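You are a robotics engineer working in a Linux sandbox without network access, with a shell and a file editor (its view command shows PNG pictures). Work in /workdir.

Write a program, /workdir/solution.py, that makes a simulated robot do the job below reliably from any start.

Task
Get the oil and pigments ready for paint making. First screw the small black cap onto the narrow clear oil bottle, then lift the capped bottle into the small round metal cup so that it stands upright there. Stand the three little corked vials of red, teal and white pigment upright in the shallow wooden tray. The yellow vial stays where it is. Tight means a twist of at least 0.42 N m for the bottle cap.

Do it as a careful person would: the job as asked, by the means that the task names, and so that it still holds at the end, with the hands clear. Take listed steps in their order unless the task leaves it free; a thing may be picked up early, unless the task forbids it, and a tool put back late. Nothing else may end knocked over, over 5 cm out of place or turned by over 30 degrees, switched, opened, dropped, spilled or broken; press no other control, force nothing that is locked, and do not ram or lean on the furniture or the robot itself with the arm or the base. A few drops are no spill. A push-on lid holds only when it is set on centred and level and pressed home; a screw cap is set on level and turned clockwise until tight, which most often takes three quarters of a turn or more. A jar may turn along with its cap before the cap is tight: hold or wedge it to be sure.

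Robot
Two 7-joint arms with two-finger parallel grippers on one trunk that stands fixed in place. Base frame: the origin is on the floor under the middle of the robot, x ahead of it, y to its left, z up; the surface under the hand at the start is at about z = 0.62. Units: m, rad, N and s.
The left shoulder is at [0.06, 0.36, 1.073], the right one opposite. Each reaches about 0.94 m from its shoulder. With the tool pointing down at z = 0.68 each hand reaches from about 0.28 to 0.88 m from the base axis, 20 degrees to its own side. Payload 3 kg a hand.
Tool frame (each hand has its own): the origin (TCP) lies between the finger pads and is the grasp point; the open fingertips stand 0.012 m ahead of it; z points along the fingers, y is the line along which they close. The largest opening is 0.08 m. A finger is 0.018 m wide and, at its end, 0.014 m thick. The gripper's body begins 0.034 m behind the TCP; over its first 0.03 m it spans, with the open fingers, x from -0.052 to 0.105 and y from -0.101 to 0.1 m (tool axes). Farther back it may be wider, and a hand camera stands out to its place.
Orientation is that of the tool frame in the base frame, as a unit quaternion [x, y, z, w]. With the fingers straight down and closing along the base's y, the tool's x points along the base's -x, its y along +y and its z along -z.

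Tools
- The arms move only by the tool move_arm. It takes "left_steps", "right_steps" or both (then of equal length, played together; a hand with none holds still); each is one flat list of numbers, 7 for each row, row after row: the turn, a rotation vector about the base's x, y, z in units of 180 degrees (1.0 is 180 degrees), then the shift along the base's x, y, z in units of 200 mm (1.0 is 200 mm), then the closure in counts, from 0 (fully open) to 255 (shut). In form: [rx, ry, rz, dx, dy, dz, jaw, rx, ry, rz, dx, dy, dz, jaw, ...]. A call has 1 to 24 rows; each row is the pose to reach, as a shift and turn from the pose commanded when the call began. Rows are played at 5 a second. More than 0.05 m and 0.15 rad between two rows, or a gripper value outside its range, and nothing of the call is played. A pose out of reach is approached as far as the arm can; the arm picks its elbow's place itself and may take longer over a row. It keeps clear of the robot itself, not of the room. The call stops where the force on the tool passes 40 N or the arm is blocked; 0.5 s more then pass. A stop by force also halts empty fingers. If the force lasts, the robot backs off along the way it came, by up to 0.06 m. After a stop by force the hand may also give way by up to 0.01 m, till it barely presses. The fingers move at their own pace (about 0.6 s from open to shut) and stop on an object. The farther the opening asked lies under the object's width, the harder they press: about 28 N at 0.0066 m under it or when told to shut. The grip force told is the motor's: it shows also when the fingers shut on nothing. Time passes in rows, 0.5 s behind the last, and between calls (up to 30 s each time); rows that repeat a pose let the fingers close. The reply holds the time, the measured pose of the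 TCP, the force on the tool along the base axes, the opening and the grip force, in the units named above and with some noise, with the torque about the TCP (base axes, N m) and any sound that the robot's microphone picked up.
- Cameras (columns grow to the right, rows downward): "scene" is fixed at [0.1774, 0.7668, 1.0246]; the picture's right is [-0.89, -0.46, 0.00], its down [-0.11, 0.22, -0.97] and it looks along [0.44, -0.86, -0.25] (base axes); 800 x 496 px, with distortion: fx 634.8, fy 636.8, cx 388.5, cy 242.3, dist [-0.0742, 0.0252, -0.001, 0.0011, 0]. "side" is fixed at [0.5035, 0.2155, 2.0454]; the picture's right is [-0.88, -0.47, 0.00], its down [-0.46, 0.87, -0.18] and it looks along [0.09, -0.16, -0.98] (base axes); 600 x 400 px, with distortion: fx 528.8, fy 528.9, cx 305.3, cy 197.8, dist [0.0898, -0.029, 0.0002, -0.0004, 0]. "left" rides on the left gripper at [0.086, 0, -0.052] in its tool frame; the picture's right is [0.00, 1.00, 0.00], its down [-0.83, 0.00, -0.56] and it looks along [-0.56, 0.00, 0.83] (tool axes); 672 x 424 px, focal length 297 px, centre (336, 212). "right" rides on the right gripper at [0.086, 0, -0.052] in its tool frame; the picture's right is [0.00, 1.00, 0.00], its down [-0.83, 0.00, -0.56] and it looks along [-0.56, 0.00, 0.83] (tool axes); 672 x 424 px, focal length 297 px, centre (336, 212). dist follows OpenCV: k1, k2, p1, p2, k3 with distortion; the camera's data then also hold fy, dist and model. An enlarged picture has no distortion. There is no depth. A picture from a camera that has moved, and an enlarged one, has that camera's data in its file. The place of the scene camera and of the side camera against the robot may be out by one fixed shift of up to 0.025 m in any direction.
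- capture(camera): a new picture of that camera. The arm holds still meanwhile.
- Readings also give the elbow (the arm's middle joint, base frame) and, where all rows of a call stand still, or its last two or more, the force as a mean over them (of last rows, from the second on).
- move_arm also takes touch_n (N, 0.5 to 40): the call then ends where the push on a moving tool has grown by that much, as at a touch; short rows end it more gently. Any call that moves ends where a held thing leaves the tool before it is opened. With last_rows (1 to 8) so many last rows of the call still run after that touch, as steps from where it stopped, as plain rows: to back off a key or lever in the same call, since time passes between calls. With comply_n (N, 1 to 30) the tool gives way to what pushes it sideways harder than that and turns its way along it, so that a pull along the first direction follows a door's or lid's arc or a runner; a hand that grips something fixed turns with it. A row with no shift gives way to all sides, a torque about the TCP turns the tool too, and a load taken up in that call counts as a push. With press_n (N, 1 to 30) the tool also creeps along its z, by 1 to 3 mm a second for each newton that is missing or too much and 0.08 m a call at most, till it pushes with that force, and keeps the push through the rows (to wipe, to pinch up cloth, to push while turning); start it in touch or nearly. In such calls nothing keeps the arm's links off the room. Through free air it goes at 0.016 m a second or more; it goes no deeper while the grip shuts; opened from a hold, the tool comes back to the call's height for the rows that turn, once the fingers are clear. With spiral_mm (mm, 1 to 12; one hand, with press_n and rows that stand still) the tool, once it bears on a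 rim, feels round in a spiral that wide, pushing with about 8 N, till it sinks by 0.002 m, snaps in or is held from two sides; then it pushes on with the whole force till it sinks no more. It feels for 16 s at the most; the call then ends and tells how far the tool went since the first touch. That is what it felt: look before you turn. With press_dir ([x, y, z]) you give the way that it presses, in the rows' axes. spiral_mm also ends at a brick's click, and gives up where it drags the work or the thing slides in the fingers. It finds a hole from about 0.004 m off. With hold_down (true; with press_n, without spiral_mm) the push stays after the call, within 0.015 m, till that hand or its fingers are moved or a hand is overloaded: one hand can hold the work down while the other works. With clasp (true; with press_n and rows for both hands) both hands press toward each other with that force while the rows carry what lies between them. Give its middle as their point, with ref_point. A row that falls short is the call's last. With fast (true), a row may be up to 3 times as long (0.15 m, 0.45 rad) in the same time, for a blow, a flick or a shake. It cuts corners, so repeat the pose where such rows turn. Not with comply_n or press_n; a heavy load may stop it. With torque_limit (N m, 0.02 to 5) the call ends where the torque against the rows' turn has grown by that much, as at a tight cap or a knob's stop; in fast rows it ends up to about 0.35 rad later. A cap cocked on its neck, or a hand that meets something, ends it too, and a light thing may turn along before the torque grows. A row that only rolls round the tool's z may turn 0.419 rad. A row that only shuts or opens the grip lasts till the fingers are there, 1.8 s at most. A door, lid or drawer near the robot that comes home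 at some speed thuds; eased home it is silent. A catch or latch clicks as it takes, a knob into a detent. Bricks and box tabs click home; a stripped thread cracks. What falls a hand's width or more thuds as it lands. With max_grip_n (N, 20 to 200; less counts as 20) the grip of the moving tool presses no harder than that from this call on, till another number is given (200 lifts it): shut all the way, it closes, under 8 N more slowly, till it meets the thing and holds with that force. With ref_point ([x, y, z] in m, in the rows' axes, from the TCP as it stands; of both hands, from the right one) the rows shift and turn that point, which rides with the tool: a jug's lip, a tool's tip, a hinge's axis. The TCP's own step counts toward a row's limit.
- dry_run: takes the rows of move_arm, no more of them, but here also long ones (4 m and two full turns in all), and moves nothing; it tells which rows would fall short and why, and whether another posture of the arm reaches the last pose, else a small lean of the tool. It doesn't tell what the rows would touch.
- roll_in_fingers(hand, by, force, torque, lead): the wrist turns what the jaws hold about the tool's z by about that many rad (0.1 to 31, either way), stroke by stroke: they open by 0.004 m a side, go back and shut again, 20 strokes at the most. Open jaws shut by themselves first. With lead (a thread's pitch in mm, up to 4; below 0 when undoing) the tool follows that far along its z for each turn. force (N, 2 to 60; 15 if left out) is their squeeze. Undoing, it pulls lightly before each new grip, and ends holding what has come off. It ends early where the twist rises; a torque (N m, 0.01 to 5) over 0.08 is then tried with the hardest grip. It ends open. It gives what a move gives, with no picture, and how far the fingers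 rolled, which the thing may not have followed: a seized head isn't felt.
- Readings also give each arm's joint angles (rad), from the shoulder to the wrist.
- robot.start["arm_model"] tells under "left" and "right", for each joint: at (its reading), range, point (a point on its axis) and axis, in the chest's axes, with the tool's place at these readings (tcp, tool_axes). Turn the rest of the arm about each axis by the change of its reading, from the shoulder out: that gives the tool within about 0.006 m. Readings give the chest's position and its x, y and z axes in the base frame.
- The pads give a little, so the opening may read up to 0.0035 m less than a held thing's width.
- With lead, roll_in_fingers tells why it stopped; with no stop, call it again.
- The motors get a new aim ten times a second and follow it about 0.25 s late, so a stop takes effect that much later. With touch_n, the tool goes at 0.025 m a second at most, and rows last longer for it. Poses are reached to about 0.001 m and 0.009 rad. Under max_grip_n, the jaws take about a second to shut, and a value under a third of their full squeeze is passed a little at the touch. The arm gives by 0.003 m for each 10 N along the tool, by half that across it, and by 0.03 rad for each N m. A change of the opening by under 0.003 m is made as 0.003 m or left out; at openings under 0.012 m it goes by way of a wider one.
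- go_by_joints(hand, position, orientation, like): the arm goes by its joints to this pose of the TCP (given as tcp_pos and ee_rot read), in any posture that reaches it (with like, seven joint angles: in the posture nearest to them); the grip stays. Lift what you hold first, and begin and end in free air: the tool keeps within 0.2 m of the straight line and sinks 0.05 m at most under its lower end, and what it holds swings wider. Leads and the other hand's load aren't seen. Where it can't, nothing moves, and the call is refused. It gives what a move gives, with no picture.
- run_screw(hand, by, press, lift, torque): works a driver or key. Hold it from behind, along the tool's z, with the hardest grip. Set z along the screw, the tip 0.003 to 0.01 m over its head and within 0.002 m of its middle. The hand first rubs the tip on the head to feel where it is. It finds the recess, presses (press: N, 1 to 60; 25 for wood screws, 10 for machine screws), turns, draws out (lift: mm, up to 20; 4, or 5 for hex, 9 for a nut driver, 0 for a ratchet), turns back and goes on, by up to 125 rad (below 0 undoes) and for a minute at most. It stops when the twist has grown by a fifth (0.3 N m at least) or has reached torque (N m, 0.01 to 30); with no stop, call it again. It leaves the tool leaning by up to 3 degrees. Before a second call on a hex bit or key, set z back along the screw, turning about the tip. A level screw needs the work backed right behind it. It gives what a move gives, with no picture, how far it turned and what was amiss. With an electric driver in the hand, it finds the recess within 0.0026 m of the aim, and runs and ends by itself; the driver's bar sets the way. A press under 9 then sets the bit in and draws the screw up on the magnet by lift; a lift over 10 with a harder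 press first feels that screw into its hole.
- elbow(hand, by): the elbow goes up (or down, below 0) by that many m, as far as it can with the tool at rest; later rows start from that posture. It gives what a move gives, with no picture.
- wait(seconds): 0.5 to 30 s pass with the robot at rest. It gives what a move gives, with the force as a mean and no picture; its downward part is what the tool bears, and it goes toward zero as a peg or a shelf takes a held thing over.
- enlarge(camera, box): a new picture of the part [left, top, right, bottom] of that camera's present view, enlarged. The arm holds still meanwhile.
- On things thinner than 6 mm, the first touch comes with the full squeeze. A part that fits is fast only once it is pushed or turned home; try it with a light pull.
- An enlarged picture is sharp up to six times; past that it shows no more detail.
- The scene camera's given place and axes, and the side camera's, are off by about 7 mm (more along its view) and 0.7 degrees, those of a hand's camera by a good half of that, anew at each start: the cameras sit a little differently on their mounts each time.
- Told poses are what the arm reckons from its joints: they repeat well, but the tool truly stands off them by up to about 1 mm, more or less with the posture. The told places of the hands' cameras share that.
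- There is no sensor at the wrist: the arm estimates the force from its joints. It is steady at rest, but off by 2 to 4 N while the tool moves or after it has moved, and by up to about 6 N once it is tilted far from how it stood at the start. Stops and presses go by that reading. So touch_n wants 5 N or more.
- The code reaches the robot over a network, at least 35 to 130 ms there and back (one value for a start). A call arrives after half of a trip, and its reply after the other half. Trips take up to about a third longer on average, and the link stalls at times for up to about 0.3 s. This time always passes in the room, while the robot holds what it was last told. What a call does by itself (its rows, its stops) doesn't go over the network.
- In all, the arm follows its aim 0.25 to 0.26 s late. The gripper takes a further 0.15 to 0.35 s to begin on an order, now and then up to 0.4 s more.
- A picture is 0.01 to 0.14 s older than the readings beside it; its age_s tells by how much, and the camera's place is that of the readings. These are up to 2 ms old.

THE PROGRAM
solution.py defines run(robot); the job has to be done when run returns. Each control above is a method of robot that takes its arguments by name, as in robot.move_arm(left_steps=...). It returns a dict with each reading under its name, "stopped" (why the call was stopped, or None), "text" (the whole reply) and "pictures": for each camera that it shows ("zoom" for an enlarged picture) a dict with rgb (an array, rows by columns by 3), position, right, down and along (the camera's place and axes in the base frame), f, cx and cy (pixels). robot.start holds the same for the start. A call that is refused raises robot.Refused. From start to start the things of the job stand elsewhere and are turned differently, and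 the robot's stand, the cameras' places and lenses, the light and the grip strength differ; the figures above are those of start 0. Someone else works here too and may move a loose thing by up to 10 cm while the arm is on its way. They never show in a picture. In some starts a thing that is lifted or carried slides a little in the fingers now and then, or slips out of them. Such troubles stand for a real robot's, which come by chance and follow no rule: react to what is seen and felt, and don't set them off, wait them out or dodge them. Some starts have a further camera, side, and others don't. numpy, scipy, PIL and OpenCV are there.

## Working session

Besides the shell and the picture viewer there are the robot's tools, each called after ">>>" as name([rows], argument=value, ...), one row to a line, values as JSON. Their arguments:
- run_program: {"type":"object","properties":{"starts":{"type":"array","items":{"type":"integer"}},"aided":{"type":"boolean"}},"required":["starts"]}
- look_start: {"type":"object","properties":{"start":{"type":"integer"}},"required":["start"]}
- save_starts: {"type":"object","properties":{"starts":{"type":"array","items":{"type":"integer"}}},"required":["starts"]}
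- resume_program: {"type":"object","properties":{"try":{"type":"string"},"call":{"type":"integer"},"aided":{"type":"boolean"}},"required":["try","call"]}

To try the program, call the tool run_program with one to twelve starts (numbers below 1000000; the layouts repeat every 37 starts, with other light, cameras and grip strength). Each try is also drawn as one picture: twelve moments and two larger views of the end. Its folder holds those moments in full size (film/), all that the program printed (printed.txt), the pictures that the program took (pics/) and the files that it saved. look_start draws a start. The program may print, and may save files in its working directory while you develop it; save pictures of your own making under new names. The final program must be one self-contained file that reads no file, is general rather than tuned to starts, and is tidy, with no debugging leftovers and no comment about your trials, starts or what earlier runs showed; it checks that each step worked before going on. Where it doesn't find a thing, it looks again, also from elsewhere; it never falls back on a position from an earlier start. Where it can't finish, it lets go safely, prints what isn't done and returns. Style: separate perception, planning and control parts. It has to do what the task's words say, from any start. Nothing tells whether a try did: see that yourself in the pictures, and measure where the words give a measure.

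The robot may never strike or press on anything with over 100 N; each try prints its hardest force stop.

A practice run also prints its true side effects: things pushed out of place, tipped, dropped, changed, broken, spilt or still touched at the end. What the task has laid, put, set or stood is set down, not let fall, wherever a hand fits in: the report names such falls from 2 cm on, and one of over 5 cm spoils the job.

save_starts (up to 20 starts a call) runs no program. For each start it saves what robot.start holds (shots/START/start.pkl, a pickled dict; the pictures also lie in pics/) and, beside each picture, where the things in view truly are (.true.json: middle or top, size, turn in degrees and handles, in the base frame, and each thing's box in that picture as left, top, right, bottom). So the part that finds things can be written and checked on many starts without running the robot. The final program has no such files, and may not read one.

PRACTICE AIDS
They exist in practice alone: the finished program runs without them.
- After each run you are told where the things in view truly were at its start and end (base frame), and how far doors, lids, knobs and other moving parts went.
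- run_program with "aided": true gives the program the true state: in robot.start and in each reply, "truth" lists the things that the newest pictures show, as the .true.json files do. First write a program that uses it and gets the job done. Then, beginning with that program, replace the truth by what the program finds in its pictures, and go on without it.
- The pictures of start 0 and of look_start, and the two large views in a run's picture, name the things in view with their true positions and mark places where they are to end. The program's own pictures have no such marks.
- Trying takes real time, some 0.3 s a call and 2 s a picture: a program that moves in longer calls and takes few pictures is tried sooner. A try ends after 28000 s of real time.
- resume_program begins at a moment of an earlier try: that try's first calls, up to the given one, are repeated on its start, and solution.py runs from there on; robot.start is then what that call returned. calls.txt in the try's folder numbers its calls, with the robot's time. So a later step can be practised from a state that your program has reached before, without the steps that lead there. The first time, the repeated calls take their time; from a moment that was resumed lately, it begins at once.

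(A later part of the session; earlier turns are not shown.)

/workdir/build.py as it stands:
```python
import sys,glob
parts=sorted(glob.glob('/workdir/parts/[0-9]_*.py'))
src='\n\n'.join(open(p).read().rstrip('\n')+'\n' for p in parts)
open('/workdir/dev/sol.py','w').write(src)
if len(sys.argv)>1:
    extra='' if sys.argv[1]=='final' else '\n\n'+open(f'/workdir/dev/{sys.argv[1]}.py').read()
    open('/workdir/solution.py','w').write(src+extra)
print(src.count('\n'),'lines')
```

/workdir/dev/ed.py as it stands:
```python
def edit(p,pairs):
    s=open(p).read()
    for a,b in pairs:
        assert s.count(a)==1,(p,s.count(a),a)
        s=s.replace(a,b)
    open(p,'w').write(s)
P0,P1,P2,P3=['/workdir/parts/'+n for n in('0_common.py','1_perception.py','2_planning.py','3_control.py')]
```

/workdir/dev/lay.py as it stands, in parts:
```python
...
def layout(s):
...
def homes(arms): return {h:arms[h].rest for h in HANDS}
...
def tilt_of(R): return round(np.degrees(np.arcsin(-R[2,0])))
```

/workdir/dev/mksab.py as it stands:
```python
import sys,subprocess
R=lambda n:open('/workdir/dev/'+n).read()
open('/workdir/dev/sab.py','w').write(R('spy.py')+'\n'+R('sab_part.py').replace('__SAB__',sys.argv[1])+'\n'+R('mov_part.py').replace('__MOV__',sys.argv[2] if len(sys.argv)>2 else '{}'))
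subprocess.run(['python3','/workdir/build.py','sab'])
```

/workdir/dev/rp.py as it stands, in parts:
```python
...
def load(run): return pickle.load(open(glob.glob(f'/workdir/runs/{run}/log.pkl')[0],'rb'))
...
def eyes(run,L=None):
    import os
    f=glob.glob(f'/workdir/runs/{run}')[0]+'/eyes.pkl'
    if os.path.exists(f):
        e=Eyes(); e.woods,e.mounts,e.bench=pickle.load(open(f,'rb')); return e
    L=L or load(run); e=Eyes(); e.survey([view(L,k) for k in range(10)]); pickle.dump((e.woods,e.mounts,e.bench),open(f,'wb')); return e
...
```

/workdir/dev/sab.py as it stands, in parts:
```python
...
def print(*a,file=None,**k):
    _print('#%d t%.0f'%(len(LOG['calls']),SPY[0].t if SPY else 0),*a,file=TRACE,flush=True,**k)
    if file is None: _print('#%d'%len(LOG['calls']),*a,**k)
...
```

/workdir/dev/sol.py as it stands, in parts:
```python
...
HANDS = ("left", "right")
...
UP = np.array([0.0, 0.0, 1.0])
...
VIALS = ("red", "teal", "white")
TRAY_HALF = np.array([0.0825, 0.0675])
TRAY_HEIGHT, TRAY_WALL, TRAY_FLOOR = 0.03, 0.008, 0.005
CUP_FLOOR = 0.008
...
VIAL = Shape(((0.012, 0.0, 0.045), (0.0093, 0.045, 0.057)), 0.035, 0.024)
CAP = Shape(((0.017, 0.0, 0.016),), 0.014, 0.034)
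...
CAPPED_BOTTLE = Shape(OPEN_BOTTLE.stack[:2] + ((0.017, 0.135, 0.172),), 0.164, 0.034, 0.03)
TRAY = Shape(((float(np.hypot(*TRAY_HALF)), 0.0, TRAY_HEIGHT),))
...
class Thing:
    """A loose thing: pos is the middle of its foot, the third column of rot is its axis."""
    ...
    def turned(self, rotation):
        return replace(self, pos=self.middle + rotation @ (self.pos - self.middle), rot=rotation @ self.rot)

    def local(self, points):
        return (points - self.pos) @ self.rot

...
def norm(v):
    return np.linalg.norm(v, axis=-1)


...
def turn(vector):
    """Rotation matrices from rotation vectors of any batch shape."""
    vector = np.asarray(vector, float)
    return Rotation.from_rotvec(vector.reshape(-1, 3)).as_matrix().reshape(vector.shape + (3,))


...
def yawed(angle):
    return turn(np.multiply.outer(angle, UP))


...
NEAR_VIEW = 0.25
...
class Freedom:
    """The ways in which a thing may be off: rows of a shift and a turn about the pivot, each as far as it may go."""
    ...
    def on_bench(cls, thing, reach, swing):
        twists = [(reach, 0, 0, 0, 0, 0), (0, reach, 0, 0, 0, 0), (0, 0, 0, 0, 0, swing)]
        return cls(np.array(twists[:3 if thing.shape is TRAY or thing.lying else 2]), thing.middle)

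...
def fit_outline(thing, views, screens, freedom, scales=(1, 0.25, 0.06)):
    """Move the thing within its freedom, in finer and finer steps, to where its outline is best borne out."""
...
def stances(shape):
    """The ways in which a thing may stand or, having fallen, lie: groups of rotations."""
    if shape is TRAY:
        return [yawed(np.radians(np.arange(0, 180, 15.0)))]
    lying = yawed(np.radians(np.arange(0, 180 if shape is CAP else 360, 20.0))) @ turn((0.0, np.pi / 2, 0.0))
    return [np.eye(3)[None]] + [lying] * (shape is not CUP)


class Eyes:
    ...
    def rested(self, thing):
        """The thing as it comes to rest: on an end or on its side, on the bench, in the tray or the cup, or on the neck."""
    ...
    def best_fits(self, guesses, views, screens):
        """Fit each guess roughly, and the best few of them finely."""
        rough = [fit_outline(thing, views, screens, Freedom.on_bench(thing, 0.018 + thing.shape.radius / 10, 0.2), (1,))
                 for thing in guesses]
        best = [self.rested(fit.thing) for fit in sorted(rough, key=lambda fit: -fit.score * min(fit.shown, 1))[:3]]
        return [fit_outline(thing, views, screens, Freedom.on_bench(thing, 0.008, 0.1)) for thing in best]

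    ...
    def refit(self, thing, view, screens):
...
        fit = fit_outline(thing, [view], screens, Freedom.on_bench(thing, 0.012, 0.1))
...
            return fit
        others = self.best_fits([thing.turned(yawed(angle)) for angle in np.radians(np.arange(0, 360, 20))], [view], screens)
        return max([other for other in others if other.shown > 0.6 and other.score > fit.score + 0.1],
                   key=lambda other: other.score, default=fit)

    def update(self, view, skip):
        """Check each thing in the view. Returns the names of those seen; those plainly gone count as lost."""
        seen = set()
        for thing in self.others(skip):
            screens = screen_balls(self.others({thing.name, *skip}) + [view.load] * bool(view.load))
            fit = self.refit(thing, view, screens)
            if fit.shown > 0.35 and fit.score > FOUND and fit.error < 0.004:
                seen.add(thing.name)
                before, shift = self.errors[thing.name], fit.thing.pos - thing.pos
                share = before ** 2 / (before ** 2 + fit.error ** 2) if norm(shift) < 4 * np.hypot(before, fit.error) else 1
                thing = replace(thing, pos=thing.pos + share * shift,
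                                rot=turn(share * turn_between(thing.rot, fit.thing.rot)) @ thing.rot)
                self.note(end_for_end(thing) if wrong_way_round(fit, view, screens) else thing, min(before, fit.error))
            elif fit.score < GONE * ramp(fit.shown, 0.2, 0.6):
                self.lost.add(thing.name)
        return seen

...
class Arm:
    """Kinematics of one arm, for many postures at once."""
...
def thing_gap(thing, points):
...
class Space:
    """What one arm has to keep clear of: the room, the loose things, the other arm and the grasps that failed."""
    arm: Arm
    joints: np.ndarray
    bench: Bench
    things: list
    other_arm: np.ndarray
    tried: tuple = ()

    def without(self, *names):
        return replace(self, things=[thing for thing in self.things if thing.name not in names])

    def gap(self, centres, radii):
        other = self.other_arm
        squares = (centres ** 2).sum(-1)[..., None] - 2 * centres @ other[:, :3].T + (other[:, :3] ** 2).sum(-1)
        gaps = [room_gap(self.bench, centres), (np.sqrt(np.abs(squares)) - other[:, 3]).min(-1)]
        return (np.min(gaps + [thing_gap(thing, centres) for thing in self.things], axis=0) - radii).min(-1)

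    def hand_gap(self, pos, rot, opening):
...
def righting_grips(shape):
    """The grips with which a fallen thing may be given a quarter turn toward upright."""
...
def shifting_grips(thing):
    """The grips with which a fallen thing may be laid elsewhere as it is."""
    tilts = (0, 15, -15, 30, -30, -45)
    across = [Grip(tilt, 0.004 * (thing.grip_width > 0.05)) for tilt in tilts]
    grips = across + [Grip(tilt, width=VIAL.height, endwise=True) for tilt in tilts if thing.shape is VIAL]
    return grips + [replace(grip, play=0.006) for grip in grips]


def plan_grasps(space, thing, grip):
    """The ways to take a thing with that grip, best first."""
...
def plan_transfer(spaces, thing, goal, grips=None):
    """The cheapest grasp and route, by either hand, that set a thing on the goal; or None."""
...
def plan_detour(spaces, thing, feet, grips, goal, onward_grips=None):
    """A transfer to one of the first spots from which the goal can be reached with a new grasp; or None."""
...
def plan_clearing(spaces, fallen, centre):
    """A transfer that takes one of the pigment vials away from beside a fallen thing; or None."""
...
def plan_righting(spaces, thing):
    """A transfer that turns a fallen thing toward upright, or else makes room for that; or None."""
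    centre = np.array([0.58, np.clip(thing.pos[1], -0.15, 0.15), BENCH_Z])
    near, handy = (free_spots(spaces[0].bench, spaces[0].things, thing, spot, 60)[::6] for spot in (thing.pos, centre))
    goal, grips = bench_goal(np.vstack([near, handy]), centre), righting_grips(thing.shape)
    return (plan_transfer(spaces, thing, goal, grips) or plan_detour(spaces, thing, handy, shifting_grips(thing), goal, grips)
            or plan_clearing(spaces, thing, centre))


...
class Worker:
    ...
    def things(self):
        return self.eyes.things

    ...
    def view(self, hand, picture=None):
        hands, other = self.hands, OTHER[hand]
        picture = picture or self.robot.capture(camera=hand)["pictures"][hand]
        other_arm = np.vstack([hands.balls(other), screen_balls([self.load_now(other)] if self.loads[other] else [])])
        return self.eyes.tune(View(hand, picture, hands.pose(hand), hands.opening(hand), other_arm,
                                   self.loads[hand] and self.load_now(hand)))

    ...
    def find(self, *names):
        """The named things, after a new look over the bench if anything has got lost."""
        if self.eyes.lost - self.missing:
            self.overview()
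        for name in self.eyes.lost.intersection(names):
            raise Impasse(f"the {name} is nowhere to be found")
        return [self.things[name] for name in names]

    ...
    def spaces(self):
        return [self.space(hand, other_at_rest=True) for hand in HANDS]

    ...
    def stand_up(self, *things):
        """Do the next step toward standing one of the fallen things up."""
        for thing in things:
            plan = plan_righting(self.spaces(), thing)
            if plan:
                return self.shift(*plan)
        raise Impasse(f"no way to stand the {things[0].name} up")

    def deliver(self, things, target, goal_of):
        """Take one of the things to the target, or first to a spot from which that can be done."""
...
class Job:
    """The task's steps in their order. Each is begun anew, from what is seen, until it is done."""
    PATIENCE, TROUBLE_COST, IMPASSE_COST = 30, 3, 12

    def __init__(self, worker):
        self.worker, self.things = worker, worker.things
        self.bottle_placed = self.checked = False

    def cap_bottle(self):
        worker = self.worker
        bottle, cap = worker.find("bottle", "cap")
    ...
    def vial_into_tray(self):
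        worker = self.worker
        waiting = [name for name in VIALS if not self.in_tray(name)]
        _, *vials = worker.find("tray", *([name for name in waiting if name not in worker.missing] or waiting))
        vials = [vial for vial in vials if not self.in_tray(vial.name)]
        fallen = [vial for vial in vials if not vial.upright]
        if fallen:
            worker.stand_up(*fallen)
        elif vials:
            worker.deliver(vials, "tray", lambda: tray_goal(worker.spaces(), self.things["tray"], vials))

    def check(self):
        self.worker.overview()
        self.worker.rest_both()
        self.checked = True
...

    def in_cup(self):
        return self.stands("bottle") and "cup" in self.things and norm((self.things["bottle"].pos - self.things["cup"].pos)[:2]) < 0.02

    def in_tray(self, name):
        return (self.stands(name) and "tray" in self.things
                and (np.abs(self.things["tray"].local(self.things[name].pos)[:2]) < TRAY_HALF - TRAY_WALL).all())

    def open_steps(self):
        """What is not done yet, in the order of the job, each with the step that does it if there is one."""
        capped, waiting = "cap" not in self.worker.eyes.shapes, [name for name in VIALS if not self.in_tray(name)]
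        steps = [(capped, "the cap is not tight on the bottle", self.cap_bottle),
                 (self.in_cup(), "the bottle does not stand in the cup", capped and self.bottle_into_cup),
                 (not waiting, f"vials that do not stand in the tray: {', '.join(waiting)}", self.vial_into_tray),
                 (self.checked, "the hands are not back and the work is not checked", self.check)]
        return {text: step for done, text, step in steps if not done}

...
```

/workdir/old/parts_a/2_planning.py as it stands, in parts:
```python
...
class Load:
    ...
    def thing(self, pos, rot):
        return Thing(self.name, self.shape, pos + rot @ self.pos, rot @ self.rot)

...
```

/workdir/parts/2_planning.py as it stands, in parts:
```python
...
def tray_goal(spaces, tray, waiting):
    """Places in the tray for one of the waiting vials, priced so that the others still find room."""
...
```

```bash
cd /workdir/dev; cat > e5.py <<'E'
from ed import *
edit(P1,[('''        """Fit the thing where it was. A fallen thing that fits badly in a near view is tried in every heading."""
        fit = fit_outline(thing, [view], screens, Freedom.on_bench(thing, 0.012, 0.1))
        if not thing.lying or fit.score > 0.55 or fit.shown < 0.6 or norm(view.origin - thing.middle) > NEAR_VIEW:
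            return fit
        others = self.best_fits([thing.turned(yawed(angle)) for angle in np.radians(np.arange(0, 360, 20))], [view], screens)
        return max([other for other in others if other.shown > 0.6 and other.score > fit.score + 0.1],
                   key=lambda other: other.score, default=fit)
''','''        """Fit the thing where it was. In a near view, the cap or a fallen thing is also tried in every other stance."""
        fit = fit_outline(thing, [view], screens, Freedom.on_bench(thing, 0.012, 0.1))
        doubtful = (thing.lying or thing.shape is CAP) and fit.score < 0.9
        if not doubtful or fit.shown < 0.6 or norm(view.origin - thing.middle) > NEAR_VIEW:
            return fit
        guesses = [[self.rested(thing.turned(rot @ thing.rot.T)) for rot in rots] for rots in stances(thing.shape)]
        better = [other for group in guesses for other in self.best_fits(group, [view], screens)
                  if other.shown > 0.6 and other.score > fit.score + 0.1]
        return max(better, key=lambda other: other.score, default=fit)
'''),
("""                share = before ** 2 / (before ** 2 + fit.error ** 2) if norm(shift) < 4 * np.hypot(before, fit.error) else 1
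""","""                unmoved = norm(shift) < 4 * np.hypot(before, fit.error) and fit.thing.axis @ thing.axis > 0.95
                share = before ** 2 / (before ** 2 + fit.error ** 2) if unmoved else 1
""")])
edit(P3,[("PATIENCE, TROUBLE_COST, IMPASSE_COST = 30, 3, 12","PATIENCE, TROUBLE_COST, IMPASSE_COST = 42, 3, 14"),
('''        vials = [vial for vial in vials if not self.in_tray(vial.name)]
        fallen = [vial for vial in vials if not vial.upright]
        if fallen:
            worker.stand_up(*fallen)
        elif vials:
            worker.deliver(vials, "tray", lambda: tray_goal(worker.spaces(), self.things["tray"], vials))
''','''        vials = [vial for vial in vials if not self.in_tray(vial.name)]
        standing = [vial for vial in vials if vial.upright]
        if standing:
            worker.deliver(standing, "tray", lambda: tray_goal(worker.spaces(), self.things["tray"], vials))
        elif vials:
            worker.stand_up(*vials)

    def stand_vial_up(self):
        self.worker.stand_up(*self.worker.find(*self.fallen_vials()))
'''),
('''    def in_cup(self):
''','''    def fallen_vials(self):
        return [name for name in VIALS if name not in self.worker.eyes.lost and not self.things[name].upright]

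    def in_cup(self):
'''),
('''                 (not waiting, f"vials''','''                 (not self.fallen_vials(), "a vial lies on its side", self.stand_vial_up),
                 (not waiting, f"vials''')])
E
python3 e5.py; cd ..; python3 build.py; cd dev; sed -n 1,30p t7.py; grep -n "def tray_goal" -A8 ../parts/2_planning.py
```

```text
2099 lines
# white vial: scores present / displaced under several paints
from rp import *
import sol
old=sol.likeness; P={}
def lk(paint,colour):
    if paint=='white' and P.get('r'):
        light,red,yellow=np.moveaxis(colour,-1,0); plain=ramp(np.abs(red),0.45,0.3)*ramp(np.abs(yellow),0.55,0.4)
        return plain*ramp(-red-yellow,*P['r'])*ramp(light,*P['l'])
    return old(paint,colour)
sol.likeness=lk
opts=[((0.04,.14),(-.8,-.55)),((0.0,.1),(-.8,-.55)),((-.04,.06),(-.8,-.55)),((-.1,0.02),(-.8,-.55)),((0.04,.14),(-1.1,-.8)),((-.04,.06),(-1.1,-.8))]
rng=np.random.default_rng(0); out=[]
for r in runs(sys.argv[1]):
    L=load(r); e=eyes(r,L)
    for k in range(10,len(L['views'])):
        V=L['views'][k]
        if 'white' in V['carried'] or 'white' in V['lost'] and 'white' not in V.get('seen',()): continue
        state(e,L,k); t=e.things['white']; v=e.tune(view(L,k))
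        if V['truth'] and (true_of(L,k,t)[0] is None or norm(true_of(L,k,t)[0])>0.008): continue
        sc=screen_balls(e.others({'white',*V['carried']})+[v.load]*bool(v.load))
        if judge(t,[v],sc,Freedom.on_bench(t,0.012,0.1)).shown<0.6: continue
        f=replace(t,pos=t.pos+yawed(rng.uniform(0,6.3))[:,0]*rng.uniform(.04,.07)); row=[]
        for P['r'],P['l'] in opts:
            a,b=(fit_outline(x,[v],sc,Freedom.on_bench(x,0.012,0.1)) for x in (t,f)); row.append((a.score,b.score if b.shown>.6 else np.nan,norm(a.thing.pos-t.pos)))
        out.append((r,k,norm(v.origin-t.middle),t.pos[2]>0.622,np.array(row)))
pickle.dump(out,open(f'/tmp/t7_{sys.argv[2]}.pkl','wb'))
525:def tray_goal(spaces, tray, waiting):
526-    """Places in the tray for one of the waiting vials, priced so that the others still find room."""
527-    spaces = [space.without(*(vial.name for vial in waiting)) for space in spaces]
528-    later = len(waiting) - 1
529-    half = TRAY_HALF - TRAY_WALL - VIAL.radius - 0.005
530-    grid = np.meshgrid(np.linspace(-half[0], half[0], 9), np.linspace(-half[1], half[1], 7))
531-    feet = tray.pos + np.stack([*grid, np.full_like(grid[0], TRAY_FLOOR)], -1).reshape(-1, 3) @ tray.rot.T
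532-    for other in spaces[0].things:
533-        if other.shape is VIAL:
```

```bash
cd /workdir/dev; cat > e6.py <<'E'
from ed import *
edit(P3,[('''        vials = [vial for vial in vials if not self.in_tray(vial.name)]
        standing = [vial for vial in vials if vial.upright]
        if standing:
            worker.deliver(standing, "tray", lambda: tray_goal(worker.spaces(), self.things["tray"], vials))
        elif vials:
            worker.stand_up(*vials)
''','''        vials = [vial for vial in vials if vial.upright and not self.in_tray(vial.name)]
        if vials:
            worker.deliver(vials, "tray", lambda: tray_goal(worker.spaces(), self.things["tray"], vials))
''')])
E
python3 e6.py; cd ..; python3 build.py; cd dev; cat > t16.py <<'E'
from lay import *
import sol
rng=np.random.default_rng(int(sys.argv[1]))
for s in rng.permutation(37)[:14]:
    st,T,B=layout(s); arms={h:Arm(st,h) for h in HANDS}; q=homes(arms); del T['cap']
    T['bottle']=Thing('bottle',CAPPED_BOTTLE,T['cup'].pos+CUP_FLOOR*UP); tr=T['tray']
    g=tray_goal(spaces(arms,T,B,q),tr,[T[n] for n in VIALS]); foot=tr.local(g.feet[0])[:2]
    a=rng.uniform(0,2*np.pi); ax=np.array([np.cos(a),np.sin(a)]); mid=foot+0.035*ax+rng.normal(0,.015)*np.array([-ax[1],ax[0]])
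    ext=np.abs(ax)*0.0285+np.abs(ax[::-1])*0.012; mid=np.clip(mid,-(TRAY_HALF-TRAY_WALL)+ext,(TRAY_HALF-TRAY_WALL)-ext)
    R=tr.rot@yawed(a)@turn((0,np.pi/2,0)); m=tr.pos+tr.rot@np.r_[mid,TRAY_FLOOR+0.012]; T['red']=Thing('red',VIAL,m-R[:,2]*0.0285,R)
    t0=time.time(); p=plan_righting(spaces(arms,T,B,q),T['red'])
    print(s,tr.pos[:2],'room',((TRAY_HALF-TRAY_WALL)-ext-np.abs(mid)).round(3),'a %.0f'%(np.degrees(a)%180),p and (p[0].load.held.name,tilt_of(p[0].rot),p[0].load.set_tilt,p[0].opening),'%.0fs'%(time.time()-t0),flush=True)
E
export OMP_NUM_THREADS=1 OPENBLAS_NUM_THREADS=1; timeout 570 python3 t16.py 1 > a.txt & timeout 570 python3 t16.py 2 > b.txt; wait; cat a.txt b.txt
```

```text
2096 lines
6 [ 0.695 -0.02 ] room [0.023 0.009] a 15 ('teal', 0, None, 0.044) 2s
7 [ 0.752 -0.058] room [0.036 0.012] a 58 ('red', -15, -15.0, 0.044) 7s
24 [ 0.612 -0.154] room [0.022 0.014] a 42 ('red', 20, -62, 0.044) 2s
9 [ 0.612 -0.142] room [0.036 0.   ] a 100 ('red', 15, 15.0, 0.044) 18s
0 [ 0.89  -0.088] room [0.023 0.015] a 150 None 0s
30 [ 0.834 -0.004] room [0.    0.032] a 10 None 1s
15 [ 0.665 -0.119] room [0.026 0.024] a 22 ('red', 20, -62, 0.044) 3s
3 [ 0.594 -0.124] room [0.021 0.   ] a 127 None 0s
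25 [ 0.74 -0.11] room [0.058 0.023] a 94 ('red', 20, -62, 0.044) 3s
16 [ 0.76  -0.121] room [0.    0.021] a 3 None 0s
36 [ 0.599 -0.041] room [0.055 0.   ] a 91 ('red', -15, -15.0, 0.044) 22s
17 [ 0.852 -0.098] room [0.039 0.017] a 115 None 1s
1 [ 0.86 -0.13] room [0.052 0.   ] a 103 None 0s
11 [ 0.854 -0.096] room [0.044 0.   ] a 109 None 1s
33 [0.77  0.001] room [0.017 0.019] a 70 None 0s
20 [ 0.844 -0.054] room [0.025 0.001] a 38 None 0s
22 [ 0.715 -0.094] room [0.023 0.   ] a 138 None 0s
7 [ 0.752 -0.058] room [0.042 0.   ] a 126 None 0s
34 [ 0.643 -0.102] room [0.002 0.027] a 146 ('red', -15, -15.0, 0.03) 4s
12 [ 0.825 -0.153] room [0.006 0.025] a 34 None 0s
28 [ 0.773 -0.061] room [0.01 0.  ] a 158 None 0s
6 [ 0.695 -0.02 ] room [0.026 0.   ] a 41 ('teal', 0, None, 0.044) 2s
3 [ 0.594 -0.124] room [0.025 0.028] a 179 None 0s
32 [ 0.826 -0.112] room [0.034 0.012] a 122 ('red', 15, 15.0, 0.03) 3s
23 [ 0.68  -0.066] room [0.008 0.029] a 78 None 0s
27 [0.854 0.031] room [0.017 0.   ] a 14 ('teal', 0, None, 0.044) 2s
26 [ 0.818 -0.112] room [0.024 0.005] a 164 None 0s
10 [ 0.792 -0.136] room [0.031 0.   ] a 121 ('red', -30, -30.0, 0.03) 4s
```

```bash
cd /workdir/dev; cat > t17.py <<'E'
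from lay import *
import sol
tg=sol.thing_gap; S=[0]
sol.thing_gap=lambda t,p: tg(t,p)+(S[0] if t.shape is TRAY else 0)
rng=np.random.default_rng(int(sys.argv[1]))
for s in rng.permutation(37)[:20]:
    st,T,B=layout(s); arms={h:Arm(st,h) for h in HANDS}; q=homes(arms); del T['cap']; S[0]=0
    T['bottle']=Thing('bottle',CAPPED_BOTTLE,T['cup'].pos+CUP_FLOOR*UP); tr=T['tray']
    g=tray_goal(spaces(arms,T,B,q),tr,[T[n] for n in VIALS]); foot=tr.local(g.feet[0])[:2]
    a=rng.uniform(0,2*np.pi); ax=np.array([np.cos(a),np.sin(a)]); mid=foot+0.035*ax+rng.normal(0,.015)*np.array([-ax[1],ax[0]])
    ext=np.abs(ax)*0.0285+np.abs(ax[::-1])*0.012; mid=np.clip(mid,-(TRAY_HALF-TRAY_WALL)+ext,(TRAY_HALF-TRAY_WALL)-ext)
    R=tr.rot@yawed(a)@turn((0,np.pi/2,0)); m=tr.pos+tr.rot@np.r_[mid,TRAY_FLOOR+0.012]; T['red']=t=Thing('red',VIAL,m-R[:,2]*0.0285,R)
    out=[]
    for S[0],only in ((0,0),(0.005,0),(0.05,0),(0,1),(0.005,1)):
        TT={n:x for n,x in T.items() if not only or n in('red','tray')}
        out.append(sum(len(plan_grasps(sp,t,gr)) for sp in spaces(arms,TT,B,q) for gr in shifting_grips(t)+righting_grips(VIAL)))
    print(s,tr.pos[:2],'room',((TRAY_HALF-TRAY_WALL)-ext-np.abs(mid)).round(3),'a %.0f'%(np.degrees(a)%180),out,flush=True)
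E
export OMP_NUM_THREADS=1 OPENBLAS_NUM_THREADS=1; timeout 570 python3 t17.py 1 > a.txt & timeout 570 python3 t17.py 2 > b.txt; wait; cat a.txt b.txt
```

```text
6 [ 0.695 -0.02 ] room [0.023 0.009] a 15 [0, 28, 76, 0, 28]
7 [ 0.752 -0.058] room [0.036 0.012] a 58 [8, 30, 48, 8, 30]
24 [ 0.612 -0.154] room [0.022 0.014] a 42 [26, 62, 74, 26, 62]
9 [ 0.612 -0.142] room [0.036 0.   ] a 100 [12, 45, 72, 12, 45]
0 [ 0.89  -0.088] room [0.023 0.015] a 150 [0, 0, 0, 0, 0]
30 [ 0.834 -0.004] room [0.    0.032] a 10 [0, 0, 0, 0, 0]
15 [ 0.665 -0.119] room [0.026 0.024] a 22 [31, 63, 74, 31, 63]
3 [ 0.594 -0.124] room [0.021 0.   ] a 127 [0, 19, 77, 0, 19]
25 [ 0.74 -0.11] room [0.058 0.023] a 94 [19, 31, 41, 25, 39]
16 [ 0.76  -0.121] room [0.    0.021] a 3 [0, 8, 20, 0, 8]
36 [ 0.599 -0.041] room [0.055 0.   ] a 91 [20, 59, 83, 20, 59]
17 [ 0.852 -0.098] room [0.039 0.017] a 115 [0, 0, 0, 0, 0]
1 [ 0.86 -0.13] room [0.052 0.   ] a 103 [0, 0, 0, 0, 0]
11 [ 0.854 -0.096] room [0.044 0.   ] a 109 [0, 0, 0, 0, 0]
28 [ 0.773 -0.061] room [0.005 0.004] a 29 [0, 0, 2, 0, 0]
22 [ 0.715 -0.094] room [0.039 0.   ] a 130 [0, 6, 38, 0, 6]
23 [ 0.68  -0.066] room [0.025 0.025] a 170 [8, 71, 76, 8, 71]
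34 [ 0.643 -0.102] room [0.025 0.024] a 3 [0, 30, 70, 0, 30]
20 [ 0.844 -0.054] room [0.034 0.   ] a 79 [0, 2, 4, 0, 2]
27 [0.854 0.031] room [0. 0.] a 101 [0, 0, 0, 0, 4]
33 [0.77  0.001] room [0.017 0.019] a 70 [0, 13, 40, 0, 15]
20 [ 0.844 -0.054] room [0.025 0.001] a 38 [0, 0, 0, 0, 0]
22 [ 0.715 -0.094] room [0.023 0.   ] a 138 [0, 4, 38, 0, 4]
7 [ 0.752 -0.058] room [0.042 0.   ] a 126 [0, 8, 10, 0, 8]
34 [ 0.643 -0.102] room [0.002 0.027] a 146 [5, 32, 89, 5, 32]
12 [ 0.825 -0.153] room [0.006 0.025] a 34 [0, 0, 6, 0, 0]
28 [ 0.773 -0.061] room [0.01 0.  ] a 158 [0, 0, 56, 0, 0]
6 [ 0.695 -0.02 ] room [0.026 0.   ] a 41 [0, 0, 77, 0, 0]
3 [ 0.594 -0.124] room [0.025 0.028] a 179 [0, 45, 70, 0, 45]
32 [ 0.826 -0.112] room [0.034 0.012] a 122 [2, 10, 14, 2, 10]
23 [ 0.68  -0.066] room [0.008 0.029] a 78 [0, 25, 64, 0, 25]
27 [0.854 0.031] room [0.017 0.   ] a 14 [0, 0, 0, 0, 0]
26 [ 0.818 -0.112] room [0.024 0.005] a 164 [0, 0, 6, 0, 0]
10 [ 0.792 -0.136] room [0.031 0.   ] a 121 [4, 8, 18, 4, 8]
25 [ 0.74 -0.11] room [0.018 0.042] a 171 [6, 15, 24, 12, 24]
14 [0.818 0.025] room [0.045 0.009] a 96 [0, 0, 0, 0, 0]
16 [ 0.76  -0.121] room [0.042 0.   ] a 71 [8, 12, 26, 8, 12]
15 [ 0.665 -0.119] room [0.049 0.026] a 65 [36, 68, 77, 36, 68]
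35 [ 0.662 -0.054] room [0.   0.03] a 7 [6, 35, 54, 8, 37]
24 [ 0.612 -0.154] room [0.017 0.007] a 36 [8, 46, 68, 8, 46]
```

```bash
cd /workdir/dev; cat > e7.py <<'E'
from ed import *
edit(P2,[('''    """What one arm has to keep clear of: the room, the loose things, the other arm and the grasps that failed."""
''','''    """What one arm has to keep clear of: the room, the loose things, the other arm and the grasps that failed.

    The balls that cover the fingers are on the large side; a snug space gives up that margin at the tray's walls.
    """
'''),
("""    tried: tuple = ()
""","""    tried: tuple = ()
    snug: bool = False
"""),
("""        return (np.min(gaps + [thing_gap(thing, centres) for thing in self.things], axis=0) - radii).min(-1)
""","""        gaps += [thing_gap(thing, centres) + 0.005 * (self.snug and thing.shape is TRAY) for thing in self.things]
        return (np.min(gaps, axis=0) - radii).min(-1)
"""),
("""    return (plan_transfer(spaces, thing, goal, grips) or plan_detour(spaces, thing, handy, shifting_grips(thing), goal, grips)
            or plan_clearing(spaces, thing, centre))
""","""    snug = [replace(space, snug=True) for space in spaces]
    return (plan_transfer(spaces, thing, goal, grips)
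            or plan_detour(spaces, thing, handy, shifting_grips(thing), goal, grips)
            or plan_detour(snug, thing, handy, shifting_grips(thing), goal, grips)
            or plan_clearing(spaces, thing, centre))
""")])
E
python3 e7.py; cd ..; python3 dev/mksab.py "{19:[('cap','start',75,0.04,1),('vial','end',40,0.02,1)],18:[('cap','start',40,0.12,1)],3:[('vial','end',45,0.03,1)],34:[('vial','end',30,0.045,2)],23:[('vial','end',40,0.02,1),('cap','start',0,0.15,1)],22:[('vial','end',50,0.03,3)]}"
```

```text
2104 lines
```

>>> run_program(starts=[19,18,3,34,23,22], aided=true)

```text
start 19: the program ran to its end; ended at 304 s after 200 calls; force stops 0; side effects: none; picture: runs/031_start19/film.png
truly, at the start (base frame, m): linseed oil bottle middle [0.518, 0.048, 0.704], turned -48.0 degrees; medium cup middle [0.8, 0.089, 0.65], turned -170.0 degrees; pigment vial middle [0.439, 0.106, 0.648], turned -140.0 degrees; vial tray middle [0.798, -0.099, 0.635], turned 83.0 degrees; pigment vial middle [0.836, -0.247, 0.648], turned -5.0 degrees; pigment vial middle [0.585, -0.241, 0.648], turned -179.0 degrees; desk fan vanes middle [0.855, 0.307, 0.885], turned to 0.0 degrees (shut 0.0, open 180.0); bottle cap middle [0.61, 0.11, 0.628], turned 0.0 degrees; pigment vial middle [0.79, -0.25, 0.648], turned 0.0 degrees
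truly, at the end (base frame, m): linseed oil bottle middle [0.799, 0.087, 0.712], turned -11.0 degrees; medium cup middle [0.8, 0.089, 0.65], turned -169.0 degrees; pigment vial middle [0.794, -0.145, 0.653], turned -155.0 degrees; vial tray middle [0.798, -0.099, 0.635], turned 84.0 degrees; pigment vial middle [0.812, -0.102, 0.653], turned -10.0 degrees; pigment vial middle [0.773, -0.068, 0.653], turned 137.0 degrees; blue paint swatch middle [0.493, 0.66, 0.852], turned -90.0 degrees; light box dimmer dial middle [0.566, 0.72, 0.895], turned to 0.0 degrees (shut 0.0, open 120.0)
truly, parts that move: desk fan vanes turns from 0 (shut) to 180 (open) degrees: 0 at the start, 0 to 0 on the way, 0 at the end; desk fan speed dial turns from 0 (shut) to 120 (open) degrees: 0 at the start, 0 to 0 on the way, 0 at the end; top plan chest drawer slides from 0 (shut) to 613 (open) mm: 0 at the start, 0 to 0 on the way, 0 at the end; light box dimmer dial turns from 0 (shut) to 120 (open) degrees: 0 at the start, 0 to 0 on the way, 0 at the end; second plan chest drawer slides from 0 (shut) to 613 (open) mm: 0 at the start, 0 to 0 on the way, 0 at the end; third plan chest drawer slides from 0 (shut) to 613 (open) mm: 0 at the start, 0 to 0 on the way, 0 at the end; fourth plan chest drawer slides from 0 (shut) to 613 (open) mm: 0 at the start, 0 to 0 on the way, 0 at the end; radio volume knob turns from 0 (shut) to 270 (open) degrees: 0 at the start, 0 to 0 on the way, 0 at the end
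#36 SAB no pose, plain drop
#39 SAB dropped cap [0.61  0.11  0.634]
#110 Trouble: the teal has slid and hangs by its cork
#200 END views 58 sim 304 real 956

start 18: the program ran to its end; ended at 499 s after 289 calls; force stops 0; side effects: none; picture: runs/031_start18/film.png
truly, at the start (base frame, m): linseed oil bottle middle [0.424, 0.183, 0.704], turned -176.0 degrees; medium cup middle [0.769, 0.038, 0.65], turned 112.0 degrees; pigment vial middle [0.398, -0.056, 0.648], turned 115.0 degrees; vial tray middle [0.729, -0.149, 0.635], turned 69.0 degrees; pigment vial middle [0.474, -0.157, 0.648], turned -58.0 degrees; pigment vial middle [0.578, -0.161, 0.648], turned -30.0 degrees; desk fan vanes middle [0.805, 0.257, 0.885], turned to 0.0 degrees (shut 0.0, open 180.0); bottle cap middle [0.56, 0.06, 0.628], turned 0.0 degrees; pigment vial middle [0.74, -0.3, 0.648], turned 0.0 degrees; desk fan speed dial middle [0.779, 0.248, 0.667], turned to 0.0 degrees (shut 0.0, open 120.0); radio volume knob middle [0.871, -0.402, 0.676], turned to 0.0 degrees (shut 0.0, open 270.0); desk fan middle [0.845, 0.272, 0.819], turned -70.0 degrees; radio middle [0.922, -0.35, 0.716], turned -90.0 degrees; radio tuning knob middle [0.871, -0.449, 0.676], turned to 0.0 degrees (shut 0.0, open 270.0); top plan chest drawer middle [0.599, -0.03, 0.532], slid to 0.0 (shut 0.0, open 0.613)
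truly, at the end (base frame, m): linseed oil bottle middle [0.532, 0.238, 0.704], turned -176.0 degrees; medium cup middle [0.769, 0.038, 0.65], turned 112.0 degrees; pigment vial middle [0.744, -0.11, 0.653], turned 112.0 degrees; vial tray middle [0.729, -0.149, 0.635], turned 69.0 degrees; pigment vial middle [0.736, -0.166, 0.653], turned -57.0 degrees; pigment vial middle [0.698, -0.153, 0.653], turned -30.0 degrees; blue paint swatch middle [0.443, 0.61, 0.852], turned -90.0 degrees; desk fan vanes middle [0.805, 0.257, 0.885], turned to 0.0 degrees (shut 0.0, open 180.0)
truly, parts that move: desk fan vanes turns from 0 (shut) to 180 (open) degrees: 0 at the start, 0 to 0 on the way, 0 at the end; desk fan speed dial turns from 0 (shut) to 120 (open) degrees: 0 at the start, 0 to 0 on the way, 0 at the end; radio volume knob turns from 0 (shut) to 270 (open) degrees: 0 at the start, 0 to 0 on the way, 0 at the end; radio tuning knob turns from 0 (shut) to 270 (open) degrees: 0 at the start, 0 to 0 on the way, 0 at the end; top plan chest drawer slides from 0 (shut) to 613 (open) mm: 0 at the start, 0 to 0 on the way, 0 at the end; light box dimmer dial turns from 0 (shut) to 120 (open) degrees: 0 at the start, 0 to 0 on the way, 0 at the end; second plan chest drawer slides from 0 (shut) to 613 (open) mm: 0 at the start, 0 to 0 on the way, 0 at the end; third plan chest drawer slides from 0 (shut) to 613 (open) mm: 0 at the start, 0 to 0 on the way, 0 at the end
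#41 SAB dropped cap [0.56  0.06  0.762]
#41 Trouble: the cap slipped out of the fingers
#73 Trouble: the hand touched something on the way to the bottle
#85 Trouble: the hand touched something on the way to the bottle
#97 Trouble: the hand touched something on the way to the bottle
#109 Trouble: the hand touched something on the way to the bottle
#121 Trouble: the hand touched something on the way to the bottle
#133 Trouble: the hand touched something on the way to the bottle
#145 Trouble: the hand touched something on the way to the bottle
#157 Trouble: the hand touched something on the way to the bottle
#169 Trouble: the hand touched something on the way to the bottle
#181 Trouble: the hand touched something on the way to the bottle
#193 Trouble: the hand touched something on the way to the bottle
#205 Trouble: the hand touched something on the way to the bottle
#217 Trouble: the hand touched something on the way to the bottle
#289 Not done: the cap is not tight on the bottle
#289 Not done: the bottle does not stand in the cup
#289 END views 81 sim 498 real 1834

start 3: the program ran to its end; ended at 451 s after 287 calls; force stops 0; side effects: none; picture: runs/031_start3/film.png
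truly, at the start (base frame, m): linseed oil bottle middle [0.381, 0.236, 0.704], turned 20.0 degrees; medium cup middle [0.855, -0.015, 0.65], turned -115.0 degrees; pigment vial middle [0.468, -0.297, 0.648], turned 98.0 degrees; vial tray middle [0.594, -0.124, 0.635], turned 26.0 degrees; pigment vial middle [0.406, -0.223, 0.648], turned 150.0 degrees; pigment vial middle [0.773, -0.379, 0.648], turned -97.0 degrees; desk fan vanes middle [0.805, 0.257, 0.885], turned to 0.0 degrees (shut 0.0, open 180.0); bottle cap middle [0.56, 0.06, 0.628], turned 0.0 degrees
truly, at the end (base frame, m): linseed oil bottle middle [0.853, -0.016, 0.712], turned -26.0 degrees; medium cup middle [0.855, -0.015, 0.65], turned -115.0 degrees; pigment vial middle [0.587, -0.143, 0.653], turned 33.0 degrees; vial tray middle [0.594, -0.124, 0.635], turned 26.0 degrees; pigment vial middle [0.569, -0.106, 0.653], turned 164.0 degrees; pigment vial middle [0.632, -0.104, 0.653], turned -51.0 degrees; blue paint swatch middle [0.443, 0.61, 0.852], turned -90.0 degrees; light box dimmer dial middle [0.516, 0.67, 0.895], turned to 0.0 degrees (shut 0.0, open 120.0); desk fan vanes middle [0.805, 0.257, 0.885], turned to 0.0 degrees (shut 0.0, open 180.0)
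truly, parts that move: desk fan vanes turns from 0 (shut) to 180 (open) degrees: 0 at the start, 0 to 0 on the way, 0 at the end; desk fan speed dial turns from 0 (shut) to 120 (open) degrees: 0 at the start, 0 to 0 on the way, 0 at the end; light box dimmer dial turns from 0 (shut) to 120 (open) degrees: 0 at the start, 0 to 0 on the way, 0 at the end; top plan chest drawer slides from 0 (shut) to 613 (open) mm: 0 at the start, 0 to 0 on the way, 0 at the end; second plan chest drawer slides from 0 (shut) to 613 (open) mm: 0 at the start, 0 to 0 on the way, 0 at the end; third plan chest drawer slides from 0 (shut) to 613 (open) mm: 0 at the start, 0 to 0 on the way, 0 at the end; fourth plan chest drawer slides from 0 (shut) to 613 (open) mm: 0 at the start, 0 to 0 on the way, 0 at the end; radio volume knob turns from 0 (shut) to 270 (open) degrees: 0 at the start, 0 to 0 on the way, 0 at the end
#53 Trouble: the cap slipped out of the fingers
#161 SAB dropped red [ 0.57  -0.104  0.683]
#161 Trouble: the red slipped out of the fingers
#227 Trouble: the red has slid in the fingers
#287 END views 82 sim 451 real 1516

start 34: the program ran to its end; ended at 381 s after 239 calls; force stops 0; side effects: none; picture: runs/031_start34/film.png
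truly, at the start (base frame, m): linseed oil bottle middle [0.589, 0.269, 0.704], turned 158.0 degrees; medium cup middle [0.864, 0.077, 0.65], turned -83.0 degrees; pigment vial middle [0.467, 0.034, 0.648], turned 86.0 degrees; vial tray middle [0.643, -0.102, 0.635], turned -20.0 degrees; pigment vial middle [0.707, -0.222, 0.648], turned -178.0 degrees; pigment vial middle [0.669, -0.44, 0.648], turned 106.0 degrees; desk fan vanes middle [0.855, 0.307, 0.885], turned to 0.0 degrees (shut 0.0, open 180.0); desk fan middle [0.895, 0.322, 0.819], turned -70.0 degrees; pigment vial middle [0.79, -0.25, 0.648], turned 0.0 degrees; desk fan speed dial middle [0.829, 0.298, 0.667], turned to 0.0 degrees (shut 0.0, open 120.0); bottle cap middle [0.61, 0.11, 0.628], turned 0.0 degrees; blue paint swatch middle [0.493, 0.66, 0.852], turned -90.0 degrees; light box dimmer dial middle [0.566, 0.72, 0.895], turned to 0.0 degrees (shut 0.0, open 120.0)
truly, at the end (base frame, m): linseed oil bottle middle [0.864, 0.077, 0.712], turned 97.0 degrees; medium cup middle [0.864, 0.077, 0.65], turned -83.0 degrees; pigment vial middle [0.661, -0.093, 0.653], turned 3.0 degrees; vial tray middle [0.643, -0.102, 0.635], turned -20.0 degrees; pigment vial middle [0.647, -0.133, 0.653], turned 151.0 degrees; pigment vial middle [0.603, -0.086, 0.653], turned 151.0 degrees; blue paint swatch middle [0.493, 0.66, 0.852], turned -90.0 degrees; studio light switch middle [0.38, -0.784, 1.1], turned to 7.0 degrees (shut -7.0, open 7.0); light box dimmer dial middle [0.566, 0.72, 0.895], turned to 0.0 degrees (shut 0.0, open 120.0)
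truly, parts that move: desk fan vanes turns from 0 (shut) to 180 (open) degrees: 0 at the start, 0 to 0 on the way, 0 at the end; desk fan speed dial turns from 0 (shut) to 120 (open) degrees: 0 at the start, 0 to 0 on the way, 0 at the end; light box dimmer dial turns from 0 (shut) to 120 (open) degrees: 0 at the start, 0 to 0 on the way, 0 at the end; track light switch turns from -7 (shut) to 7 (open) degrees: -7 at the start, -7 to -7 on the way, -7 at the end; studio light switch turns from -7 (shut) to 7 (open) degrees: 7 at the start, 7 to 7 on the way, 7 at the end; top plan chest drawer slides from 0 (shut) to 613 (open) mm: 0 at the start, 0 to 0 on the way, 0 at the end; second plan chest drawer slides from 0 (shut) to 613 (open) mm: 0 at the start, 0 to 0 on the way, 0 at the end; third plan chest drawer slides from 0 (shut) to 613 (open) mm: 0 at the start, 0 to 0 on the way, 0 at the end
#154 SAB dropped red [ 0.661 -0.093  0.701]
#154 Trouble: the red slipped out of the fingers
#239 END views 69 sim 381 real 1204

start 23: the program ran to its end; ended at 1125 s after 587 calls; force stops 0; side effects: none; picture: runs/031_start23/film.png
truly, at the start (base frame, m): linseed oil bottle middle [0.621, 0.229, 0.704], turned -125.0 degrees; medium cup middle [0.88, -0.018, 0.65], turned -176.0 degrees; pigment vial middle [0.376, -0.189, 0.648], turned -1.0 degrees; vial tray middle [0.68, -0.066, 0.635], turned -92.0 degrees; pigment vial middle [0.442, -0.17, 0.648], turned 22.0 degrees; pigment vial middle [0.596, -0.447, 0.648], turned 68.0 degrees; bottle cap middle [0.56, 0.06, 0.628], turned 0.0 degrees; desk fan vanes middle [0.805, 0.257, 0.885], turned to 0.0 degrees (shut 0.0, open 180.0); desk fan speed dial middle [0.779, 0.248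, 0.667], turned to 0.0 degrees (shut 0.0, open 120.0); desk fan middle [0.845, 0.272, 0.819], turned -70.0 degrees; pigment vial middle [0.74, -0.3, 0.648], turned 0.0 degrees; top plan chest drawer middle [0.599, -0.03, 0.532], slid to 0.0 (shut 0.0, open 0.613)
truly, at the end (base frame, m): linseed oil bottle middle [0.882, -0.023, 0.712], turned -171.0 degrees; medium cup middle [0.881, -0.02, 0.65], turned -176.0 degrees; pigment vial middle [0.668, -0.107, 0.653], turned 43.0 degrees; vial tray middle [0.67, -0.064, 0.635], turned -94.0 degrees; pigment vial middle [0.635, -0.06, 0.647], turned 88.0 degrees; pigment vial middle [0.685, -0.037, 0.653], turned 81.0 degrees; blue paint swatch middle [0.443, 0.61, 0.852], turned -90.0 degrees; light box dimmer dial middle [0.516, 0.67, 0.895], turned to 0.0 degrees (shut 0.0, open 120.0); desk fan vanes middle [0.805, 0.257, 0.885], turned to 0.0 degrees (shut 0.0, open 180.0)
truly, parts that move: desk fan vanes turns from 0 (shut) to 180 (open) degrees: 0 at the start, 0 to 0 on the way, 0 at the end; desk fan speed dial turns from 0 (shut) to 120 (open) degrees: 0 at the start, 0 to 0 on the way, 0 at the end; top plan chest drawer slides from 0 (shut) to 613 (open) mm: 0 at the start, 0 to 0 on the way, 0 at the end; light box dimmer dial turns from 0 (shut) to 120 (open) degrees: 0 at the start, 0 to 0 on the way, 0 at the end; second plan chest drawer slides from 0 (shut) to 613 (open) mm: 0 at the start, 0 to 0 on the way, 0 at the end; third plan chest drawer slides from 0 (shut) to 613 (open) mm: 0 at the start, 0 to 0 on the way, 0 at the end; fourth plan chest drawer slides from 0 (shut) to 613 (open) mm: 0 at the start, 0 to 0 on the way, 0 at the end; radio volume knob turns from 0 (shut) to 270 (open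) degrees: 0 at the start, 0 to 0 on the way, 0 at the end
#26 Trouble: the bottle is not to be seen where it was
#69 SAB dropped cap [0.56  0.061 0.784]
#69 Trouble: the cap slipped out of the fingers
#94 Trouble: the cap is not where it was
#181 Trouble: the cap slipped out of the fingers
#212 Trouble: the cap slipped out of the fingers
#320 SAB dropped teal [ 0.651 -0.079  0.675]
#320 Trouble: the teal slipped out of the fingers
#339 Trouble: the fingers did not close on the teal as expected
#351 Trouble: the teal is not where it was
#361 Trouble: the teal is not where it was
#371 Trouble: the teal is not where it was
#380 Trouble: the teal is not where it was
#390 Trouble: the teal is not where it was
#400 Trouble: the teal is not where it was
#413 Trouble: the teal is not to be seen where it was
#424 Trouble: the teal is not where it was
#434 Trouble: the teal is not where it was
#444 Trouble: the teal is not where it was
#455 Trouble: the hand touched something on the way to the teal
#466 Trouble: the way to the teal is no longer free
#475 Trouble: the teal is not where it was
#489 Trouble: the red has slid in the fingers
#539 Trouble: the white has slid in the fingers
#587 Not done: a vial lies on its side
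#587 Not done: vials that do not stand in the tray: teal
#587 END views 170 sim 1125 real 3518

start 22: the program ran to its end; ended at 405 s after 249 calls; force stops 0; side effects: none; picture: runs/031_start22/film.png
truly, at the start (base frame, m): linseed oil bottle middle [0.431, 0.181, 0.704], turned -109.0 degrees; medium cup middle [0.868, -0.005, 0.65], turned -2.0 degrees; pigment vial middle [0.475, -0.183, 0.648], turned -135.0 degrees; vial tray middle [0.715, -0.094, 0.635], turned 98.0 degrees; pigment vial middle [0.524, -0.019, 0.648], turned -119.0 degrees; pigment vial middle [0.582, -0.45, 0.648], turned 92.0 degrees; bottle cap middle [0.61, 0.11, 0.628], turned 0.0 degrees; desk fan vanes middle [0.855, 0.307, 0.885], turned to 0.0 degrees (shut 0.0, open 180.0); pigment vial middle [0.79, -0.25, 0.648], turned 0.0 degrees; desk fan speed dial middle [0.829, 0.298, 0.667], turned to 0.0 degrees (shut 0.0, open 120.0)
truly, at the end (base frame, m): linseed oil bottle middle [0.869, -0.006, 0.712], turned -160.0 degrees; medium cup middle [0.868, -0.005, 0.65], turned -2.0 degrees; pigment vial middle [0.699, -0.081, 0.653], turned -133.0 degrees; vial tray middle [0.715, -0.094, 0.635], turned 98.0 degrees; pigment vial middle [0.74, -0.076, 0.653], turned -120.0 degrees; pigment vial middle [0.72, -0.124, 0.653], turned -93.0 degrees; blue paint swatch middle [0.493, 0.66, 0.852], turned -90.0 degrees; track light switch middle [0.426, -0.784, 1.1], turned to -7.0 degrees (shut -7.0, open 7.0); studio light switch middle [0.38, -0.784, 1.1], turned to 7.0 degrees (shut -7.0, open 7.0)
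truly, parts that move: desk fan vanes turns from 0 (shut) to 180 (open) degrees: 0 at the start, 0 to 0 on the way, 0 at the end; desk fan speed dial turns from 0 (shut) to 120 (open) degrees: 0 at the start, 0 to 0 on the way, 0 at the end; studio light switch turns from -7 (shut) to 7 (open) degrees: 7 at the start, 7 to 7 on the way, 7 at the end; top plan chest drawer slides from 0 (shut) to 613 (open) mm: 0 at the start, 0 to 0 on the way, 0 at the end; light box dimmer dial turns from 0 (shut) to 120 (open) degrees: 0 at the start, 0 to 0 on the way, 0 at the end; second plan chest drawer slides from 0 (shut) to 613 (open) mm: 0 at the start, 0 to 0 on the way, 0 at the end; third plan chest drawer slides from 0 (shut) to 613 (open) mm: 0 at the start, 0 to 0 on the way, 0 at the end; fourth plan chest drawer slides from 0 (shut) to 613 (open) mm: 0 at the start, 0 to 0 on the way, 0 at the end
#168 SAB dropped white [ 0.721 -0.138  0.682]
#168 Trouble: the white slipped out of the fingers
#183 Trouble: the white is not where it was
#249 END views 78 sim 405 real 1180
```

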